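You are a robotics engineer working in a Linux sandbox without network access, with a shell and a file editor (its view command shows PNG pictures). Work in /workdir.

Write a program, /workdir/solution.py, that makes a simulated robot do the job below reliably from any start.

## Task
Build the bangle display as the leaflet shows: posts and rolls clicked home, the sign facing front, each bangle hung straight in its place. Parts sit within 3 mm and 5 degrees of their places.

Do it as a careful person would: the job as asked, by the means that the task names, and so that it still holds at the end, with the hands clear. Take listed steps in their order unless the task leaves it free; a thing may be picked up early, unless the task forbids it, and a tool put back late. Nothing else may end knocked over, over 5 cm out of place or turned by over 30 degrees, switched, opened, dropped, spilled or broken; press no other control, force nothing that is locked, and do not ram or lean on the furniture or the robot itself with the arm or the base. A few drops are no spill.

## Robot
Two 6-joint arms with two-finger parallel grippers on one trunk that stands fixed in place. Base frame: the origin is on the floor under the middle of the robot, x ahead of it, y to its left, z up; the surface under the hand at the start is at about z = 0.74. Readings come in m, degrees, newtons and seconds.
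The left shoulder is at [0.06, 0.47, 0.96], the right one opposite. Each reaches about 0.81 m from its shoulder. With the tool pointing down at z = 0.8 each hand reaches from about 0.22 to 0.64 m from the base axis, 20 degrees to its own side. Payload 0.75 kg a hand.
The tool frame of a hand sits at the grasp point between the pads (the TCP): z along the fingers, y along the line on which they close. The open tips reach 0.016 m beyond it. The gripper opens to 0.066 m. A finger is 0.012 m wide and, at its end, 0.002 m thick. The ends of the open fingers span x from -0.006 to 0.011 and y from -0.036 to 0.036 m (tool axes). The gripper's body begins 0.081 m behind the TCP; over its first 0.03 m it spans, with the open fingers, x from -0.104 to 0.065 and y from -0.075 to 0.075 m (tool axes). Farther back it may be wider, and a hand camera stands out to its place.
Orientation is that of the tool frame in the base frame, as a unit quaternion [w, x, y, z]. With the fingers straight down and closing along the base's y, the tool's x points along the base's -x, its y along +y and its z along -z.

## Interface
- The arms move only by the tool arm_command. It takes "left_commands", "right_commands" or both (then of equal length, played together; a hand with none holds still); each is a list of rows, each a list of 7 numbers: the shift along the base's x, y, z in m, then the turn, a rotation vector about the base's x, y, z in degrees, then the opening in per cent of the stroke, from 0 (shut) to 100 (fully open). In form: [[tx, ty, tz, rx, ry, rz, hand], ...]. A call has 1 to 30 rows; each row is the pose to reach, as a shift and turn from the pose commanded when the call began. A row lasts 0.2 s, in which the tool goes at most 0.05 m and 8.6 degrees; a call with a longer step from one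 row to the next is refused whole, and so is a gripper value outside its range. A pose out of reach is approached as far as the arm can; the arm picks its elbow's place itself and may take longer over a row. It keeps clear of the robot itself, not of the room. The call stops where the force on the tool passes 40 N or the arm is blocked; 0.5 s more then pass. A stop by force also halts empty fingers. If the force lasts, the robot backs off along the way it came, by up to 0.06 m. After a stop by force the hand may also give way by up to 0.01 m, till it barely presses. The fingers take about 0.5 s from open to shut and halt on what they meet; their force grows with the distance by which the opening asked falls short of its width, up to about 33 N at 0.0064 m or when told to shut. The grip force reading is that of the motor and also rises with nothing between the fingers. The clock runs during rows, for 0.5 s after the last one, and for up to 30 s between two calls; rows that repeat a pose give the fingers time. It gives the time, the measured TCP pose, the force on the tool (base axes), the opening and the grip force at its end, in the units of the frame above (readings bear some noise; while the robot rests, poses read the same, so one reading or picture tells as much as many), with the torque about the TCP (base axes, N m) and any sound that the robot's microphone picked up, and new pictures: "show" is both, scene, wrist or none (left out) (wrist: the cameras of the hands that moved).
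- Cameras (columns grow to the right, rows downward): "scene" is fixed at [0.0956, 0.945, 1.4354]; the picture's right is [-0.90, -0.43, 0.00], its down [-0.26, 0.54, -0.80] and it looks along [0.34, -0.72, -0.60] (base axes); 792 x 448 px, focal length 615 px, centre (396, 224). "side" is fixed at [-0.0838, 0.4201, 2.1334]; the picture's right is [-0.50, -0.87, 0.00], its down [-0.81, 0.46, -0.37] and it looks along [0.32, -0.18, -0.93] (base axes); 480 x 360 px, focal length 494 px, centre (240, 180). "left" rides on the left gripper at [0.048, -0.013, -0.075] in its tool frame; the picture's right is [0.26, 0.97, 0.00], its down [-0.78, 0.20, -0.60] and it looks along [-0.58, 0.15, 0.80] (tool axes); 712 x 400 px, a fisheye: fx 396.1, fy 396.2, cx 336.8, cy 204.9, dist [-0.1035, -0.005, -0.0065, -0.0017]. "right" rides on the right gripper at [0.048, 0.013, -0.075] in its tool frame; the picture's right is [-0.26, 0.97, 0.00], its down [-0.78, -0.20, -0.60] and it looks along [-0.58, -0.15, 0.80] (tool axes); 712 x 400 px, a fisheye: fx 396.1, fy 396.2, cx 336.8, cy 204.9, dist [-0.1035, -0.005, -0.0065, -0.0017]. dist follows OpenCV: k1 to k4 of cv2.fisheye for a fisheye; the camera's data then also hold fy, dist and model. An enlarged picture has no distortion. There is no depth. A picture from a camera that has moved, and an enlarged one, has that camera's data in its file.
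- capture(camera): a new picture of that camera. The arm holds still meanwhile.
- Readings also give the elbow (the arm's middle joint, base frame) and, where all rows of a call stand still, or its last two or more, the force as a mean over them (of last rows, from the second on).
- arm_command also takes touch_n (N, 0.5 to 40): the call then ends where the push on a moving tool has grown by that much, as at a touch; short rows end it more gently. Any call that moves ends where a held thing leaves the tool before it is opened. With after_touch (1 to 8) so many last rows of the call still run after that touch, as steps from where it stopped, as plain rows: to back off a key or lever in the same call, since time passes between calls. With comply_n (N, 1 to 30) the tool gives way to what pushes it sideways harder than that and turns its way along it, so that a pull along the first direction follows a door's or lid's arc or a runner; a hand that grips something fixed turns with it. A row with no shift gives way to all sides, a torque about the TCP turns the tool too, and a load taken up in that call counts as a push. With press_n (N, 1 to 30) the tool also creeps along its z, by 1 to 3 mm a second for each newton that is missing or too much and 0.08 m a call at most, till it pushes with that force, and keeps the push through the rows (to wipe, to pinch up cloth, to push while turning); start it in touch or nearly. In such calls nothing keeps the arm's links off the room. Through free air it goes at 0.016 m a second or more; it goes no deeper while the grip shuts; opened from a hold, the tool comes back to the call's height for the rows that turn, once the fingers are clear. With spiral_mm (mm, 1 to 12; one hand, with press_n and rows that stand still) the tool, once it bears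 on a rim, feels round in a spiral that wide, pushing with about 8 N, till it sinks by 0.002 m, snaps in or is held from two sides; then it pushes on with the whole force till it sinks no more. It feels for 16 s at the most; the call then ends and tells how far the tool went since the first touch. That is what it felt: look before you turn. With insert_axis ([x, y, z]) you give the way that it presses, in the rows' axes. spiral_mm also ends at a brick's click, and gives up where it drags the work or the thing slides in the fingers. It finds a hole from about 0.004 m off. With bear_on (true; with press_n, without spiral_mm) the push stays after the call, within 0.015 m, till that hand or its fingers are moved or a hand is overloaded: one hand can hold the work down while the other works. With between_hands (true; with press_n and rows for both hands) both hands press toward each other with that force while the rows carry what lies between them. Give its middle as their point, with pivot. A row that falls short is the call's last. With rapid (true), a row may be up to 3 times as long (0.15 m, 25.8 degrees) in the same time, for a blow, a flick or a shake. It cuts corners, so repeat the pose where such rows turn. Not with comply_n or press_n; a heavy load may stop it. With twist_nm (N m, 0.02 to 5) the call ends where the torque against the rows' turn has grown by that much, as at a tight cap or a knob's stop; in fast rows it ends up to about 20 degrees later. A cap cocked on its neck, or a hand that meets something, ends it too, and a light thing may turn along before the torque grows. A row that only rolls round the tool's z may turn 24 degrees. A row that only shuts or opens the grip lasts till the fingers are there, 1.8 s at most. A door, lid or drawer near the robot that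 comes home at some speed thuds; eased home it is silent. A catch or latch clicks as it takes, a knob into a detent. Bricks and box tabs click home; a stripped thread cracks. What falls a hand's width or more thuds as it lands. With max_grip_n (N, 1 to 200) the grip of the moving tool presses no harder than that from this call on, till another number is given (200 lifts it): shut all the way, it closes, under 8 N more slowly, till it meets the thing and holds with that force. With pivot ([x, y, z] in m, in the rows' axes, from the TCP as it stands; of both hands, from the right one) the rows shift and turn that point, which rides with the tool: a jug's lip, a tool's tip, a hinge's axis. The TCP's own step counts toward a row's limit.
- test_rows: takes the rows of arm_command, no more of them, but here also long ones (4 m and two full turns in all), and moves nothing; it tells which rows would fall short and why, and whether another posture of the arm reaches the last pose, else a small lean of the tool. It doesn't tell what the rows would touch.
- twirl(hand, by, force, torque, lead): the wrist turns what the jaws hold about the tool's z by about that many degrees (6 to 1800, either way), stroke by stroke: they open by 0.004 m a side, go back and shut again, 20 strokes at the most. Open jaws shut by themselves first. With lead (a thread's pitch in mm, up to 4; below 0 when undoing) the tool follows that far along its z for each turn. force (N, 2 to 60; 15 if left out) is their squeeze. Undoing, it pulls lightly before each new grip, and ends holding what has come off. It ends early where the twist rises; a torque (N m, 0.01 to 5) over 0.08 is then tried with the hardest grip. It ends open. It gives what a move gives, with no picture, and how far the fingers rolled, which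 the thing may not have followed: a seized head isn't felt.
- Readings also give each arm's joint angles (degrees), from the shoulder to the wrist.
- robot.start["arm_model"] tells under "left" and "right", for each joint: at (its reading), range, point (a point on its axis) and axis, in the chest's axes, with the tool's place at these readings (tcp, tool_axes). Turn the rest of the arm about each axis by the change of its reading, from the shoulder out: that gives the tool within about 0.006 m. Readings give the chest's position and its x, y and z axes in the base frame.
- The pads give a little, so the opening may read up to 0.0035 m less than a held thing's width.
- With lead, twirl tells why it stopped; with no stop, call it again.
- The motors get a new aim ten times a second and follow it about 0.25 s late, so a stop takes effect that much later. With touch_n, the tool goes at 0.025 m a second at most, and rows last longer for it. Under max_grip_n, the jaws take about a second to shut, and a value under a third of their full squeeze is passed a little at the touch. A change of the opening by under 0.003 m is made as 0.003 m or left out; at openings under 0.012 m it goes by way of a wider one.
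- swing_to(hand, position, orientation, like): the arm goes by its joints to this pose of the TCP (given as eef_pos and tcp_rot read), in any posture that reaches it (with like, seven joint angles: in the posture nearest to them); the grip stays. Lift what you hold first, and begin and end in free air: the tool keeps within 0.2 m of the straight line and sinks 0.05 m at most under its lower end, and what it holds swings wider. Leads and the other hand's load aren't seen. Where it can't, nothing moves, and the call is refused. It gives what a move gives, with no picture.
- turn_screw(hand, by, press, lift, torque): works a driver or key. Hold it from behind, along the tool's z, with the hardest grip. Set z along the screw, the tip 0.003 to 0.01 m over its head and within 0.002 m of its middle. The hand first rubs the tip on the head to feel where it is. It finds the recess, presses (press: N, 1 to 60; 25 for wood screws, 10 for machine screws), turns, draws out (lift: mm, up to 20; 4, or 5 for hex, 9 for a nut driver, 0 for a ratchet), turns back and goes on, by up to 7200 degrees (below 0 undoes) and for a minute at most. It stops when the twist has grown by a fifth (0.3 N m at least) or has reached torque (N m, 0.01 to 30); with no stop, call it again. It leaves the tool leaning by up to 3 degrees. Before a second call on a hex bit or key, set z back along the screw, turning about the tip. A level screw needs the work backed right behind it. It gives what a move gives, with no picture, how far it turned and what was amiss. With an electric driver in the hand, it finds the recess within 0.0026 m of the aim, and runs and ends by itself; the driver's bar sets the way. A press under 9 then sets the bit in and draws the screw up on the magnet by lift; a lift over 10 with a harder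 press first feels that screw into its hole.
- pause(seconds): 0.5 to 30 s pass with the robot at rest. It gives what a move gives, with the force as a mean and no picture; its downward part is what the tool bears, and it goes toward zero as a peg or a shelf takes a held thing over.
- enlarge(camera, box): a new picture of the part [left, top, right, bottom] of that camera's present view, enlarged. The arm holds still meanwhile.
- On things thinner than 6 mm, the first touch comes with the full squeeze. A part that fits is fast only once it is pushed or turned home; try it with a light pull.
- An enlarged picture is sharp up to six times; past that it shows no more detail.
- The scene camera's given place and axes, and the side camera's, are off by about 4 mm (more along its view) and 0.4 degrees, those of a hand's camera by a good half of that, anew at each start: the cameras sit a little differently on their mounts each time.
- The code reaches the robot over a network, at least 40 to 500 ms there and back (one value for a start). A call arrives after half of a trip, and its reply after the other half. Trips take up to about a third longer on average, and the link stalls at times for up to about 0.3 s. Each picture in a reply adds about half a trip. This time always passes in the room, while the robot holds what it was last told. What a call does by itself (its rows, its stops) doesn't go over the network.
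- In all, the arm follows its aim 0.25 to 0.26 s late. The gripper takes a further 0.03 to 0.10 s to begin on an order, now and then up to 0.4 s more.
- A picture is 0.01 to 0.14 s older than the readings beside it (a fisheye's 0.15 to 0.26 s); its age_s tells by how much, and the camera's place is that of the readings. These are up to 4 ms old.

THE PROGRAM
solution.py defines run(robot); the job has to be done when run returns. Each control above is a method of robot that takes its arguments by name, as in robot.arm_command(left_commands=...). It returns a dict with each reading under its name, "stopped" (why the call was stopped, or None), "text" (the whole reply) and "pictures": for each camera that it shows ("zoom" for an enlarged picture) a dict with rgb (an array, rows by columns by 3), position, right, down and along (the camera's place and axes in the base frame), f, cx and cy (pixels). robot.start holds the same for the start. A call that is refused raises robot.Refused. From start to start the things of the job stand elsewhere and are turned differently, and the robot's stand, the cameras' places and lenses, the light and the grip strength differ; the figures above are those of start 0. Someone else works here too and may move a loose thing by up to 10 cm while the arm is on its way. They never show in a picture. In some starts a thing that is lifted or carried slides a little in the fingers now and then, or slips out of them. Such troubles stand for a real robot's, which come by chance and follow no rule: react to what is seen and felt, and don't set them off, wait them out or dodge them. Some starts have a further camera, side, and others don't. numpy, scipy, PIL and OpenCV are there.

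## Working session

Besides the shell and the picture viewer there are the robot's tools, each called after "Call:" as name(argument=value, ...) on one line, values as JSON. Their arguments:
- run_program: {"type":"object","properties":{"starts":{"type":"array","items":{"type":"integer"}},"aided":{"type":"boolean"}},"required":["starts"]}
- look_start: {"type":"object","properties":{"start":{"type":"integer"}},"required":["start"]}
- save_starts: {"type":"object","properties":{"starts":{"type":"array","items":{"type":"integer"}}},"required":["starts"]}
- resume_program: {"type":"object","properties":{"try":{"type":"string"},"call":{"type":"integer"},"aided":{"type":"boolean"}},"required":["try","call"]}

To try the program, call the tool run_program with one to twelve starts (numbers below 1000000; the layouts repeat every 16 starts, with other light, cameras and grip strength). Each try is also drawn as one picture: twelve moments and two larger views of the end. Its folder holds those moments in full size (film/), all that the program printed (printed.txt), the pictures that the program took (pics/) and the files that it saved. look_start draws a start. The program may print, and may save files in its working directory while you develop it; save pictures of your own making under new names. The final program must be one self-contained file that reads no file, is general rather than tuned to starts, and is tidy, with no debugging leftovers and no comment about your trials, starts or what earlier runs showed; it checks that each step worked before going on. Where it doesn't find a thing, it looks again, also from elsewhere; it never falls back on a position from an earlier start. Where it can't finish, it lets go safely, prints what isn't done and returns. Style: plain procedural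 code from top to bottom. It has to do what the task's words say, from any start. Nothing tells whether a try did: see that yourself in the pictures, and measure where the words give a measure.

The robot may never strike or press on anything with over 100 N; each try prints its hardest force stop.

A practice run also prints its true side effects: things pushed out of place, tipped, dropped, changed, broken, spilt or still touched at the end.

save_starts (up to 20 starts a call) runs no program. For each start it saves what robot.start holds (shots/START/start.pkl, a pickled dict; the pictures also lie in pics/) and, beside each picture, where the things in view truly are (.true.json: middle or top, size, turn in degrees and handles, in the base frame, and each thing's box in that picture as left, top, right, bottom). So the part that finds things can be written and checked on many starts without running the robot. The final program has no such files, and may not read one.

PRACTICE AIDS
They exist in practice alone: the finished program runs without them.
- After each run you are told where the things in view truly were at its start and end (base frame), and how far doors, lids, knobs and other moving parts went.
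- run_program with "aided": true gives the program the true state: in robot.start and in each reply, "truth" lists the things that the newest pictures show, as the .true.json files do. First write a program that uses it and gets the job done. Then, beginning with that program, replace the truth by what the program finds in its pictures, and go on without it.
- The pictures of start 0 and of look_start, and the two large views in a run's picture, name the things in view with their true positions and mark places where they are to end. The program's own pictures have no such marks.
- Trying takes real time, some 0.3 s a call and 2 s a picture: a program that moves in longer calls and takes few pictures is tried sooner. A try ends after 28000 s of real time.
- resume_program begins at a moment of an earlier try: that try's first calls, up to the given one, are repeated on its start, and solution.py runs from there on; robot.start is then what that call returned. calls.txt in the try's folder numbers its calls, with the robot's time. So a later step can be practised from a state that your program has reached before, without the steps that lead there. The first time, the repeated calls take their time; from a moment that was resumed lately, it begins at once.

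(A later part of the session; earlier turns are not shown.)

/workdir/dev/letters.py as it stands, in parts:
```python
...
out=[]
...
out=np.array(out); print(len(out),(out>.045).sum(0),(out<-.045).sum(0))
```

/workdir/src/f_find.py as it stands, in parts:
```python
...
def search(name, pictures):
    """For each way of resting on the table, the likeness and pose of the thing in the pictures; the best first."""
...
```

Call:
run_program(starts=[189,190,191,192,193,194,195,196,197,198,199,185], aided=true)

```text
start 189: the program ran to its end; ended at 1545 s after 485 calls; force stops 0; side effects: none; picture: runs/023_start189/film.png
truly, at the start (base frame, m): orange bangle middle [0.367, -0.129, 0.745], turned -96.0 degrees; blue bangle middle [0.308, 0.198, 0.745], turned -104.0 degrees; pink bangle middle [0.309, -0.25, 0.745], turned -68.0 degrees; green bangle middle [0.42, 0.404, 0.745], turned -110.0 degrees; name sign middle [0.321, 0.087, 0.76], turned 151.0 degrees; short post middle [0.436, 0.248, 0.747], turned 169.0 degrees; black roll middle [0.521, 0.253, 0.753], turned 110.0 degrees; tall post middle [0.482, -0.217, 0.748], turned 4.0 degrees; cream roll middle [0.633, -0.11, 0.759], turned -109.0 degrees; marble plinth middle [0.505, 0.05, 0.752], turned -90.0 degrees
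truly, at the end (base frame, m): orange bangle middle [0.485, 0.098, 0.85], turned 0.0 degrees; blue bangle middle [0.485, 0.004, 0.849], turned 179.0 degrees; pink bangle middle [0.55, 0.097, 0.925], turned -180.0 degrees; green bangle middle [0.55, 0.002, 0.925], turned 179.0 degrees; name sign middle [0.451, 0.05, 0.77], turned -90.0 degrees; short post middle [0.485, 0.05, 0.8], turned 90.0 degrees; black roll middle [0.485, 0.05, 0.859], turned 90.0 degrees; tall post middle [0.55, 0.05, 0.838], turned -90.0 degrees; cream roll middle [0.55, 0.05, 0.934], turned -90.0 degrees
The display is built.

start 190: the program ran to its end; ended at 1960 s after 644 calls; force stops 0; side effects: none; picture: runs/023_start190/film.png
truly, at the start (base frame, m): orange bangle middle [0.397, -0.158, 0.745], turned -157.0 degrees; blue bangle middle [0.469, 0.167, 0.745], turned 57.0 degrees; pink bangle middle [0.397, -0.287, 0.745], turned -97.0 degrees; green bangle middle [0.433, 0.341, 0.745], turned -83.0 degrees; name sign middle [0.399, 0.052, 0.76], turned -173.0 degrees; short post middle [0.558, 0.232, 0.747], turned 175.0 degrees; black roll middle [0.634, 0.23, 0.759], turned -88.0 degrees; tall post middle [0.491, -0.269, 0.748], turned 1.0 degrees; cream roll middle [0.616, -0.264, 0.753], turned 110.0 degrees; marble plinth middle [0.555, 0.0, 0.752], turned -90.0 degrees
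truly, at the end (base frame, m): orange bangle middle [0.534, 0.046, 0.849], turned -179.0 degrees; blue bangle middle [0.535, -0.048, 0.849], turned 0.0 degrees; pink bangle middle [0.599, 0.047, 0.925], turned 0.0 degrees; green bangle middle [0.6, -0.047, 0.925], turned 0.0 degrees; name sign middle [0.501, -0.001, 0.77], turned -89.0 degrees; short post middle [0.535, -0.001, 0.8], turned 91.0 degrees; black roll middle [0.535, -0.001, 0.859], turned -89.0 degrees; tall post middle [0.6, 0.0, 0.838], turned 90.0 degrees; cream roll middle [0.6, 0.0, 0.934], turned -90.0 degrees
Setback: the cream roll is not where it was.
Setback: the blue bangle sits badly.
Setback: the pink bangle sits askew in the fingers.
The display is built.

start 191: the program ran to its end; ended at 1525 s after 518 calls; force stops 0; side effects: none; picture: runs/023_start191/film.png
truly, at the start (base frame, m): orange bangle middle [0.272, -0.083, 0.745], turned -100.0 degrees; blue bangle middle [0.312, 0.126, 0.745], turned -107.0 degrees; pink bangle middle [0.278, -0.249, 0.745], turned 154.0 degrees; green bangle middle [0.372, 0.414, 0.745], turned -37.0 degrees; name sign middle [0.262, 0.02, 0.76], turned -93.0 degrees; short post middle [0.378, 0.242, 0.747], turned -148.0 degrees; black roll middle [0.568, 0.243, 0.759], turned -112.0 degrees; tall post middle [0.395, -0.183, 0.748], turned 6.0 degrees; cream roll middle [0.459, -0.172, 0.759], turned -94.0 degrees; marble plinth middle [0.455, 0.05, 0.752], turned -90.0 degrees
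truly, at the end (base frame, m): orange bangle middle [0.435, 0.097, 0.849], turned 3.0 degrees; blue bangle middle [0.435, 0.003, 0.849], turned 179.0 degrees; pink bangle middle [0.5, 0.097, 0.924], turned 174.0 degrees; green bangle middle [0.5, 0.003, 0.924], turned 0.0 degrees; name sign middle [0.401, 0.051, 0.77], turned -90.0 degrees; short post middle [0.435, 0.051, 0.8], turned 90.0 degrees; black roll middle [0.435, 0.051, 0.859], turned -90.0 degrees; tall post middle [0.5, 0.05, 0.838], turned -90.0 degrees; cream roll middle [0.5, 0.05, 0.934], turned -90.0 degrees
The display is built.

start 192: the program ran to its end; ended at 1451 s after 495 calls; force stops 0; side effects: none; picture: runs/023_start192/film.png
truly, at the start (base frame, m): orange bangle middle [0.265, 0.007, 0.745], turned 99.0 degrees; blue bangle middle [0.255, 0.292, 0.745], turned -97.0 degrees; pink bangle middle [0.258, -0.113, 0.745], turned -111.0 degrees; green bangle middle [0.364, 0.432, 0.745], turned -5.0 degrees; name sign middle [0.359, 0.268, 0.76], turned -97.0 degrees; short post middle [0.41, 0.314, 0.747], turned -178.0 degrees; black roll middle [0.478, 0.43, 0.753], turned 100.0 degrees; tall post middle [0.394, -0.105, 0.748], turned -25.0 degrees; cream roll middle [0.52, -0.08, 0.759], turned -85.0 degrees; marble plinth middle [0.455, 0.15, 0.752], turned -90.0 degrees; leaflet middle [0.669, 0.408, 0.873], turned -91.0 degrees
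truly, at the end (base frame, m): orange bangle middle [0.435, 0.198, 0.849], turned -180.0 degrees; blue bangle middle [0.434, 0.102, 0.849], turned 180.0 degrees; pink bangle middle [0.5, 0.198, 0.925], turned 1.0 degrees; green bangle middle [0.5, 0.103, 0.924], turned 0.0 degrees; name sign middle [0.401, 0.15, 0.77], turned -90.0 degrees; short post middle [0.435, 0.15, 0.8], turned 90.0 degrees; black roll middle [0.435, 0.15, 0.859], turned 90.0 degrees; tall post middle [0.5, 0.15, 0.838], turned 90.0 degrees; cream roll middle [0.5, 0.15, 0.934], turned -90.0 degrees; leaflet middle [0.669, 0.408, 0.873], turned -91.0 degrees; marble plinth middle [0.455, 0.15, 0.752], turned -90.0 degrees
The display is built.

start 193: the program ran to its end; ended at 1749 s after 545 calls; force stops 0; side effects: none; picture: runs/023_start193/film.png
truly, at the start (base frame, m): orange bangle middle [0.293, -0.127, 0.745], turned -86.0 degrees; blue bangle middle [0.306, 0.202, 0.745], turned 17.0 degrees; pink bangle middle [0.32, -0.276, 0.745], turned -110.0 degrees; green bangle middle [0.342, 0.374, 0.745], turned -115.0 degrees; name sign middle [0.315, 0.077, 0.76], turned 74.0 degrees; short post middle [0.427, 0.206, 0.747], turned 155.0 degrees; black roll middle [0.579, 0.266, 0.753], turned 58.0 degrees; tall post middle [0.447, -0.179, 0.748], turned -27.0 degrees; cream roll middle [0.612, -0.147, 0.759], turned -84.0 degrees; marble plinth middle [0.505, 0.05, 0.752], turned -90.0 degrees
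truly, at the end (base frame, m): orange bangle middle [0.485, 0.097, 0.849], turned 0.0 degrees; blue bangle middle [0.485, 0.004, 0.849], turned 1.0 degrees; pink bangle middle [0.549, 0.098, 0.924], turned 1.0 degrees; green bangle middle [0.55, 0.003, 0.924], turned 0.0 degrees; name sign middle [0.451, 0.05, 0.77], turned -90.0 degrees; short post middle [0.485, 0.05, 0.8], turned 90.0 degrees; black roll middle [0.485, 0.05, 0.859], turned 90.0 degrees; tall post middle [0.55, 0.05, 0.838], turned -90.0 degrees; cream roll middle [0.55, 0.05, 0.934], turned -90.0 degrees
The display is built.

start 194: the program ran to its end; ended at 1585 s after 505 calls; force stops 0; side effects: none; picture: runs/023_start194/film.png
truly, at the start (base frame, m): orange bangle middle [0.389, -0.129, 0.745], turned -79.0 degrees; blue bangle middle [0.407, 0.114, 0.745], turned -147.0 degrees; pink bangle middle [0.389, -0.278, 0.745], turned -94.0 degrees; green bangle middle [0.371, 0.26, 0.745], turned -82.0 degrees; name sign middle [0.41, -0.001, 0.76], turned -89.0 degrees; short post middle [0.515, 0.238, 0.747], turned 171.0 degrees; black roll middle [0.644, 0.195, 0.753], turned -104.0 degrees; tall post middle [0.479, -0.266, 0.748], turned 1.0 degrees; cream roll middle [0.608, -0.194, 0.759], turned -68.0 degrees; marble plinth middle [0.555, 0.0, 0.752], turned -90.0 degrees
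truly, at the end (base frame, m): orange bangle middle [0.535, 0.047, 0.849], turned -1.0 degrees; blue bangle middle [0.534, -0.046, 0.849], turned 180.0 degrees; pink bangle middle [0.6, 0.047, 0.924], turned 0.0 degrees; green bangle middle [0.599, -0.048, 0.925], turned -1.0 degrees; name sign middle [0.501, 0.001, 0.77], turned -90.0 degrees; short post middle [0.534, 0.001, 0.8], turned 90.0 degrees; black roll middle [0.534, 0.001, 0.859], turned 90.0 degrees; tall post middle [0.599, 0.0, 0.838], turned 89.0 degrees; cream roll middle [0.599, 0.0, 0.934], turned -90.0 degrees
The display is built.

start 195: the program ran to its end; ended at 1535 s after 461 calls; force stops 0; side effects: none; picture: runs/023_start195/film.png
truly, at the start (base frame, m): orange bangle middle [0.299, -0.16, 0.745], turned -83.0 degrees; blue bangle middle [0.26, 0.15, 0.745], turned -94.0 degrees; pink bangle middle [0.394, -0.364, 0.745], turned -116.0 degrees; green bangle middle [0.396, 0.38, 0.745], turned -167.0 degrees; name sign middle [0.314, 0.007, 0.76], turned -28.0 degrees; short post middle [0.388, 0.205, 0.747], turned 179.0 degrees; black roll middle [0.477, 0.217, 0.759], turned -119.0 degrees; tall post middle [0.481, -0.235, 0.748], turned 0.0 degrees; cream roll middle [0.545, -0.193, 0.759], turned -77.0 degrees; marble plinth middle [0.455, 0.0, 0.752], turned -90.0 degrees
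truly, at the end (base frame, m): orange bangle middle [0.435, 0.048, 0.85], turned 1.0 degrees; blue bangle middle [0.434, -0.046, 0.849], turned -180.0 degrees; pink bangle middle [0.5, 0.046, 0.924], turned 0.0 degrees; green bangle middle [0.5, -0.047, 0.925], turned 0.0 degrees; name sign middle [0.401, 0.0, 0.77], turned -90.0 degrees; short post middle [0.435, 0.001, 0.8], turned 90.0 degrees; black roll middle [0.435, 0.001, 0.859], turned 89.0 degrees; tall post middle [0.5, 0.0, 0.838], turned 90.0 degrees; cream roll middle [0.5, 0.0, 0.934], turned -90.0 degrees
The display is built.

start 196: the program ran to its end; ended at 1754 s after 567 calls; force stops 0; side effects: none; picture: runs/023_start196/film.png
truly, at the start (base frame, m): orange bangle middle [0.356, -0.118, 0.745], turned -97.0 degrees; blue bangle middle [0.306, 0.189, 0.745], turned -103.0 degrees; pink bangle middle [0.346, -0.232, 0.745], turned -150.0 degrees; green bangle middle [0.319, 0.302, 0.745], turned -108.0 degrees; name sign middle [0.34, 0.002, 0.76], turned -97.0 degrees; short post middle [0.408, 0.127, 0.747], turned 178.0 degrees; black roll middle [0.536, 0.238, 0.759], turned -100.0 degrees; tall post middle [0.485, -0.214, 0.748], turned 22.0 degrees; cream roll middle [0.564, -0.182, 0.759], turned -86.0 degrees; marble plinth middle [0.505, 0.05, 0.752], turned -90.0 degrees; leaflet middle [0.701, 0.277, 0.873], turned -93.0 degrees
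truly, at the end (base frame, m): orange bangle middle [0.485, 0.097, 0.85], turned 0.0 degrees; blue bangle middle [0.485, 0.003, 0.85], turned 180.0 degrees; pink bangle middle [0.55, 0.096, 0.925], turned 0.0 degrees; green bangle middle [0.55, 0.002, 0.924], turned -1.0 degrees; name sign middle [0.451, 0.05, 0.77], turned -90.0 degrees; short post middle [0.485, 0.05, 0.8], turned 90.0 degrees; black roll middle [0.485, 0.05, 0.859], turned -90.0 degrees; tall post middle [0.55, 0.05, 0.838], turned -90.0 degrees; cream roll middle [0.55, 0.05, 0.934], turned -90.0 degrees; leaflet middle [0.701, 0.277, 0.873], turned -93.0 degrees
Setback: the cream roll slipped out.
The display is built.

start 197: the program ran to its end; ended at 2154 s after 742 calls; force stops 0; side effects: none; picture: runs/023_start197/film.png
truly, at the start (base frame, m): orange bangle middle [0.308, -0.033, 0.745], turned 161.0 degrees; blue bangle middle [0.277, 0.195, 0.745], turned 133.0 degrees; pink bangle middle [0.317, -0.301, 0.745], turned -75.0 degrees; green bangle middle [0.356, 0.345, 0.745], turned -69.0 degrees; name sign middle [0.293, 0.099, 0.76], turned 160.0 degrees; short post middle [0.512, 0.204, 0.747], turned 148.0 degrees; black roll middle [0.441, 0.279, 0.759], turned -90.0 degrees; tall post middle [0.425, -0.169, 0.748], turned -16.0 degrees; cream roll middle [0.564, -0.139, 0.759], turned -104.0 degrees; marble plinth middle [0.455, 0.05, 0.752], turned -90.0 degrees; leaflet middle [0.697, 0.309, 0.873], turned -79.0 degrees
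truly, at the end (base frame, m): orange bangle middle [0.435, 0.097, 0.849], turned -180.0 degrees; blue bangle middle [0.435, 0.003, 0.85], turned 0.0 degrees; pink bangle middle [0.5, 0.098, 0.925], turned -179.0 degrees; green bangle middle [0.5, 0.001, 0.924], turned 178.0 degrees; name sign middle [0.401, 0.05, 0.77], turned -90.0 degrees; short post middle [0.435, 0.05, 0.8], turned 90.0 degrees; black roll middle [0.435, 0.05, 0.859], turned -90.0 degrees; tall post middle [0.5, 0.05, 0.838], turned 90.0 degrees; cream roll middle [0.5, 0.05, 0.934], turned -90.0 degrees; leaflet middle [0.697, 0.309, 0.873], turned -79.0 degrees
Setback: the sign slipped out.
Setback: no grasp reaches the sign.
Setback: no grasp reaches the sign.
Setback: no grasp reaches the sign.
Setback: no grasp reaches the sign.
Setback: no grasp reaches the sign.
Setback: no grasp reaches the sign.
The display is built.

start 198: the program ran to its end; ended at 1878 s after 571 calls; force stops 0; side effects: none; picture: runs/023_start198/film.png
truly, at the start (base frame, m): orange bangle middle [0.313, -0.138, 0.745], turned -6.0 degrees; blue bangle middle [0.304, 0.172, 0.745], turned -67.0 degrees; pink bangle middle [0.287, -0.27, 0.745], turned -93.0 degrees; green bangle middle [0.354, 0.32, 0.745], turned -145.0 degrees; name sign middle [0.307, 0.006, 0.76], turned 172.0 degrees; short post middle [0.454, 0.184, 0.747], turned 151.0 degrees; black roll middle [0.529, 0.196, 0.759], turned -92.0 degrees; tall post middle [0.456, -0.278, 0.748], turned 18.0 degrees; cream roll middle [0.542, -0.245, 0.759], turned -97.0 degrees; marble plinth middle [0.455, 0.0, 0.752], turned -90.0 degrees
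truly, at the end (base frame, m): orange bangle middle [0.435, 0.046, 0.849], turned 1.0 degrees; blue bangle middle [0.435, -0.048, 0.849], turned -180.0 degrees; pink bangle middle [0.499, 0.047, 0.925], turned -180.0 degrees; green bangle middle [0.5, -0.048, 0.924], turned 0.0 degrees; name sign middle [0.401, 0.0, 0.77], turned -90.0 degrees; short post middle [0.435, 0.0, 0.8], turned 90.0 degrees; black roll middle [0.435, 0.0, 0.859], turned -90.0 degrees; tall post middle [0.5, 0.0, 0.838], turned 90.0 degrees; cream roll middle [0.5, 0.0, 0.934], turned -90.0 degrees
Setback: the sign does not go in.
Setback: the short post is not where it was.
The display is built.

start 199: the program ran to its end; ended at 1375 s after 485 calls; force stops 0; side effects: none; picture: runs/023_start199/film.png
truly, at the start (base frame, m): orange bangle middle [0.416, -0.141, 0.745], turned -114.0 degrees; blue bangle middle [0.379, 0.166, 0.745], turned -118.0 degrees; pink bangle middle [0.415, -0.251, 0.745], turned -175.0 degrees; green bangle middle [0.379, 0.286, 0.745], turned -108.0 degrees; name sign middle [0.378, 0.045, 0.76], turned 137.0 degrees; short post middle [0.478, 0.216, 0.747], turned 176.0 degrees; black roll middle [0.673, 0.172, 0.759], turned -75.0 degrees; tall post middle [0.542, -0.247, 0.748], turned 9.0 degrees; cream roll middle [0.668, -0.234, 0.759], turned -105.0 degrees; marble plinth middle [0.555, 0.0, 0.752], turned -90.0 degrees
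truly, at the end (base frame, m): orange bangle middle [0.534, 0.047, 0.849], turned 1.0 degrees; blue bangle middle [0.535, -0.048, 0.849], turned -179.0 degrees; pink bangle middle [0.6, 0.047, 0.924], turned 0.0 degrees; green bangle middle [0.6, -0.047, 0.924], turned 0.0 degrees; name sign middle [0.501, -0.001, 0.77], turned -90.0 degrees; short post middle [0.535, -0.001, 0.8], turned 90.0 degrees; black roll middle [0.535, -0.001, 0.859], turned -89.0 degrees; tall post middle [0.6, 0.0, 0.838], turned 90.0 degrees; cream roll middle [0.6, 0.0, 0.934], turned -90.0 degrees
The display is built.

start 185: the program ran to its end; ended at 1591 s after 480 calls; force stops 0; side effects: none; picture: runs/023_start185/film.png
truly, at the start (base frame, m): orange bangle middle [0.301, -0.055, 0.745], turned 85.0 degrees; blue bangle middle [0.304, 0.244, 0.745], turned -91.0 degrees; pink bangle middle [0.379, -0.166, 0.745], turned -60.0 degrees; green bangle middle [0.41, 0.417, 0.745], turned 95.0 degrees; name sign middle [0.374, 0.038, 0.76], turned 165.0 degrees; short post middle [0.422, 0.22, 0.747], turned -169.0 degrees; black roll middle [0.592, 0.255, 0.759], turned -78.0 degrees; tall post middle [0.48, -0.202, 0.748], turned 11.0 degrees; cream roll middle [0.63, -0.191, 0.759], turned -55.0 degrees; marble plinth middle [0.505, 0.05, 0.752], turned -90.0 degrees
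truly, at the end (base frame, m): orange bangle middle [0.484, 0.096, 0.849], turned -180.0 degrees; blue bangle middle [0.485, 0.003, 0.849], turned -180.0 degrees; pink bangle middle [0.55, 0.097, 0.924], turned 0.0 degrees; green bangle middle [0.55, 0.003, 0.924], turned 0.0 degrees; name sign middle [0.451, 0.049, 0.77], turned -90.0 degrees; short post middle [0.485, 0.049, 0.8], turned 90.0 degrees; black roll middle [0.485, 0.049, 0.859], turned -89.0 degrees; tall post middle [0.55, 0.05, 0.838], turned -90.0 degrees; cream roll middle [0.55, 0.05, 0.934], turned -90.0 degrees
The display is built.
```

```bash
cd /workdir; grep -c press_home runs/023*/log.txt | sed 's/.*start//' | tr '\n' ' '; echo; cat > dev/press.py <<'EOF'
import glob,re,sys,numpy as np
for f in sorted(glob.glob(f'runs/{sys.argv[1]}*/log.txt')):
    cur=None; out={}
    for l in open(f):
        m=re.search(r'put (.*) t=',l)
        if m: cur=m.group(1)
        m=re.search(r'bear (\d+) 2 part-seat \[([^\]]*)\]',l)
        if m:
            v=np.array(m.group(2).split(),float); out.setdefault(cur,[]).append((int(m.group(1)),np.hypot(*v[:2]),v[2]))
    print(f[5:17],' | '.join(f"{k[:5]} {max(a for a,b,c in v)}N {max(b for a,b,c in v):.0f} {min(c for a,b,c in v):.0f}" for k,v in out.items()))
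EOF
python3 dev/press.py 023; grep -n SETBACK runs/023*/log.txt | cut -c1-120; grep "observed pink" runs/023_start191/log.txt | cut -c1-150
```

```text
185/log.txt:0 189/log.txt:0 190/log.txt:0 191/log.txt:0 192/log.txt:0 193/log.txt:0 194/log.txt:0 195/log.txt:0 196/log.txt:0 197/log.txt:0 198/log.txt:0 199/log.txt:0 
023_start185 short 14N 2 0 | tall  14N 4 -0 | black 20N 0 -0 | cream 16N 1 -0
023_start189 short 14N 2 -0 | tall  14N 3 -0 | black 16N 2 0 | cream 14N 2 0
023_start190 short 16N 2 0 | tall  18N 3 -0 | black 18N 1 -0 | cream 18N 1 -0
023_start191 short 14N 3 1 | tall  16N 2 -0 | black 14N 0 -1 | cream 20N 1 1
023_start192 short 12N 2 0 | tall  14N 3 0 | black 16N 2 -0 | cream 16N 1 -1
023_start193 short 14N 1 0 | tall  14N 4 0 | black 12N 1 -0 | cream 16N 1 -0
023_start194 short 14N 2 0 | tall  16N 2 -0 | black 20N 1 -1 | cream 12N 1 -0
023_start195 short 14N 2 1 | tall  14N 3 -0 | black 18N 1 0 | cream 18N 1 -0
023_start196 short 14N 2 -0 | tall  18N 6 -1 | black 18N 1 -0 | cream 18N 0 -0
023_start197 short 12N 2 1 | tall  14N 3 1 | black 18N 1 1 | cream 20N 1 1
023_start198 short 14N 1 0 | tall  16N 2 -0 | black 18N 1 0 | cream 18N 1 1
023_start199 short 16N 1 1 | tall  14N 2 0 | black 12N 0 -0 | cream 16N 1 -0
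runs/023_start190/log.txt:170:267    SETBACK the cream roll is not where it was
runs/023_start190/log.txt:232:379  SETBACK the blue bangle sits badly
runs/023_start190/log.txt:329:591   SETBACK the pink bangle sits askew in the fingers
runs/023_start196/log.txt:162:245   SETBACK the cream roll slipped out
runs/023_start197/log.txt:31: 36   SETBACK the sign slipped out
runs/023_start197/log.txt:48: 63   SETBACK no grasp reaches the sign
runs/023_start197/log.txt:61: 87   SETBACK no grasp reaches the sign
runs/023_start197/log.txt:82:115   SETBACK no grasp reaches the sign
runs/023_start197/log.txt:95:142   SETBACK no grasp reaches the sign
runs/023_start197/log.txt:112:171   SETBACK no grasp reaches the sign
runs/023_start197/log.txt:133:202   SETBACK no grasp reaches the sign
runs/023_start198/log.txt:39: 55   SETBACK the sign does not go in
runs/023_start198/log.txt:62: 97   SETBACK the short post is not where it was
473   observed pink bangle [ 0.78 59.65  9.07]mm [ 4.62 -0.3   6.09]deg truth ([0.501, 0.156, 0.934], 89.0, 94)
479   observed pink bangle [-0.36 54.2  10.73]mm [ 0.24 -0.05  0.56]deg truth ([0.5, 0.151, 0.935], -55.0, 90)
485   observed pink bangle [-0.65 -1.71  6.9 ]mm [-0.28 -0.09  0.4 ]deg truth ([0.499, 0.095, 0.931], -83.0, 89)
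497  observed pink bangle [-0.22 -0.57  0.51]mm [ 0.41 -0.    0.66]deg truth ([0.5, 0.097, 0.924], 174.0, 90)
```

```bash
cd /workdir && awk '/SETBACK the sign slipped/{p=1} /build_in short/{p=0} p' runs/023_start197/log.txt | grep -vE "anchor|swing|table" | cut -c1-170 | head -90
```

```text
 36   SETBACK the sign slipped out
 36 free_hands t=97
 40 survey t=107
 58  found sign [415.  50. 778.] [-1.  2.  8.]
 58 build_in sign t=141
 58  locate sign t=141
 63   refine sign 2 0.68 [-0.32 -4.57 -1.65]mm [ 0.18 -3.18  1.73]deg o063_003
 63   refine sign 2 0.67 [-0.09 -0.58 -0.25]mm [-2.25  2.75  1.34]deg o063_004
 63   refine sign 2 0.68 [ 0.03 -1.63 -0.75]mm [0.25 1.65 0.86]deg o063_005
 63   refine sign 2 0.35 [ 6.72 -7.88 -4.44]mm [-1.82 -9.88 -1.29]deg o063_006
 63   located sign [417.  48. 770.] err [ 1. -0. -0.] z [1.   0.05 0.02] o063_007
 63  pick sign t=158
 63   SETBACK no grasp reaches the sign
 63 free_hands t=158
 66 survey t=175
 83  found sign [417.  48. 770.] [ 1. -0. -0.]
 83 build_in sign t=213
 83  locate sign t=213
 87   refine sign 2 0.69 [-1.26  0.41 -2.95]mm [ -5.11 -14.27   1.54]deg o087_008
 87   refine sign 2 0.69 [-2.56  1.8  -6.97]mm [-10.95 -29.39  -0.33]deg o087_009
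 87   refine sign 2 0.70 [-0.32 -0.79  0.49]mm [-0.32 -3.64  1.48]deg o087_010
 87   refine sign 2 0.69 [0.19 0.2  0.17]mm [ 0.34 -1.28 -0.17]deg o087_011
 87   located sign [417.  48. 770.] err [ 1. -0.  0.] z [1.   0.05 0.04] o087_012
 87  pick sign t=227
 87   SETBACK no grasp reaches the sign
 87 free_hands t=227
 90 survey t=244
107  found sign [417.  48. 770.] [ 1. -0.  0.]
107 build_in sign t=280
107  locate sign t=280
111   refine sign 2 0.35 [-0.5  -4.41  5.33]mm [-1.63  2.54  1.54]deg o111_013
111   refine sign 2 0.37 [-2.82 -1.87  4.41]mm [-3.29  1.49 -3.77]deg o111_014
111   refine sign 2 0.51 [-13.21 -11.24  -2.32]mm [ -3.82  13.17 -11.66]deg o111_015
111   refine sign 2 0.62 [-0.37  0.43  3.35]mm [1.01 5.88 0.81]deg o111_016
114   refine sign 3 0.57 [ 0.96 -1.62 -2.24]mm [-4.69  6.76 -2.34]deg o114_017
114   refine sign 3 0.59 [ 0.37 -1.25 -3.13]mm [0.09 1.66 0.58]deg o114_018
114   refine sign 3 0.57 [ 0.97 -0.97 -3.43]mm [-2.34  6.39 -1.4 ]deg o114_019
114   refine sign 3 0.57 [ 0.17 -0.15 -0.16]mm [-0.37  0.54  0.22]deg o114_020
115   refine sign 3 0.58 [1.35 0.38 1.5 ]mm [ 2.05 -4.41 -0.51]deg o115_021
115   refine sign 3 0.58 [-0.59 -1.05 -2.8 ]mm [-3.43  5.45 -1.75]deg o115_022
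115   refine sign 3 0.58 [ 0.73 -0.6   0.08]mm [-0.81  2.45  1.42]deg o115_023
115   refine sign 3 0.58 [ 0.34 -0.17 -0.05]mm [-0.63  0.4   0.5 ]deg o115_024
115   located sign [417.  48. 770.] err [ 1. -0.  0.] z [1.   0.06 0.03] o115_025
115  pick sign t=304
115   SETBACK no grasp reaches the sign
115 free_hands t=304
119 survey t=328
137  found sign [417.  48. 770.] [ 1. -0.  0.]
137 build_in sign t=366
137  locate sign t=366
142   refine sign 2 0.68 [1.5  0.24 4.15]mm [-0.31 -8.27 -0.56]deg o142_026
142   refine sign 2 0.67 [-1.09  0.62 -2.34]mm [ -6.44 -15.48  -0.64]deg o142_027
142   refine sign 2 0.71 [-0.68  2.58 -2.62]mm [ -7.16 -11.85  -3.03]deg o142_028
142   refine sign 2 0.66 [-0.1   0.66  0.04]mm [-0.27 -0.51 -0.12]deg o142_029
142   located sign [417.  48. 770.] err [1. 0. 0.] z [1.   0.05 0.04] o142_030
142  pick sign t=379
142   SETBACK no grasp reaches the sign
142 free_hands t=379
146 survey t=398
164  found sign [417.  48. 770.] [1. 0. 0.]
164 build_in sign t=435
164  locate sign t=435
168   refine sign 2 0.32 [-0.59 -0.18  4.  ]mm [2.44 4.75 1.61]deg o168_031
168   refine sign 2 0.39 [-3.9   9.26  4.62]mm [-2.68  2.58  2.57]deg o168_032
168   refine sign 2 0.59 [-0.99 -0.13 -1.1 ]mm [-0.95 -0.49  0.02]deg o168_033
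168   refine sign 2 0.59 [-0.45  0.37  1.83]mm [ 0.9   2.72 -0.16]deg o168_034
171   refine sign 3 0.64 [-1.33  0.03 -1.96]mm [-0.15  8.33  2.04]deg o171_035
171   refine sign 3 0.64 [-0.13  0.65 -2.38]mm [-2.11 15.04  0.18]deg o171_036
171   refine sign 3 0.64 [-2.23 -0.44 -0.69]mm [-1.63  4.11  0.2 ]deg o171_037
171   refine sign 3 0.63 [ 0.62 -0.48  0.04]mm [0.43 0.87 0.23]deg o171_038
171   located sign [418.  48. 770.] err [2. 0. 0.] z [1.   0.06 0.02] o171_039
171  pick sign t=457
171   SETBACK no grasp reaches the sign
171 free_hands t=457
175 survey t=477
192  found sign [418.  48. 770.] [2. 0. 0.]
192 build_in sign t=517
192  locate sign t=517
197   refine sign 2 0.66 [-0.37  0.53 -1.98]mm [ 0.84 -3.07 -2.68]deg o197_040
197   refine sign 2 0.66 [-1.73  1.4  -0.69]mm [-0.7  -1.26  2.04]deg o197_041
197   refine sign 2 0.64 [ 0.44 -0.59  0.62]mm [ 1.95  0.09 -0.78]deg o197_042
197   refine sign 2 0.66 [ 0.71  1.12 -0.47]mm [ 0.48 -0.07 -0.37]deg o197_043
199   refine sign 3 0.49 [ 0.   -0.5  -1.39]mm [-0.01 -2.4  -2.01]deg o199_044
199   refine sign 3 0.49 [0.61 0.63 0.78]mm [-0.88  3.73  0.82]deg o199_045
199   refine sign 3 0.49 [-0.11 -1.74 -1.9 ]mm [ 0.82 -3.32 -0.3 ]deg o199_046
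199   refine sign 3 0.49 [ 1.13  0.76 -0.11]mm [ 0.42 -0.23 -0.37]deg o199_047
202   refine sign 3 0.63 [-0.26  0.61  1.06]mm [ 0.14  1.86 -2.46]deg o202_048
202   refine sign 3 0.63 [-1.52  1.38 -1.  ]mm [ 0.09 -0.1  -0.74]deg o202_049
202   refine sign 3 0.63 [-0.59  0.7  -1.65]mm [1.02 0.08 0.17]deg o202_050
202   refine sign 3 0.64 [ 1.12  0.94 -0.12]mm [ 0.38 -0.25 -0.34]deg o202_051
```

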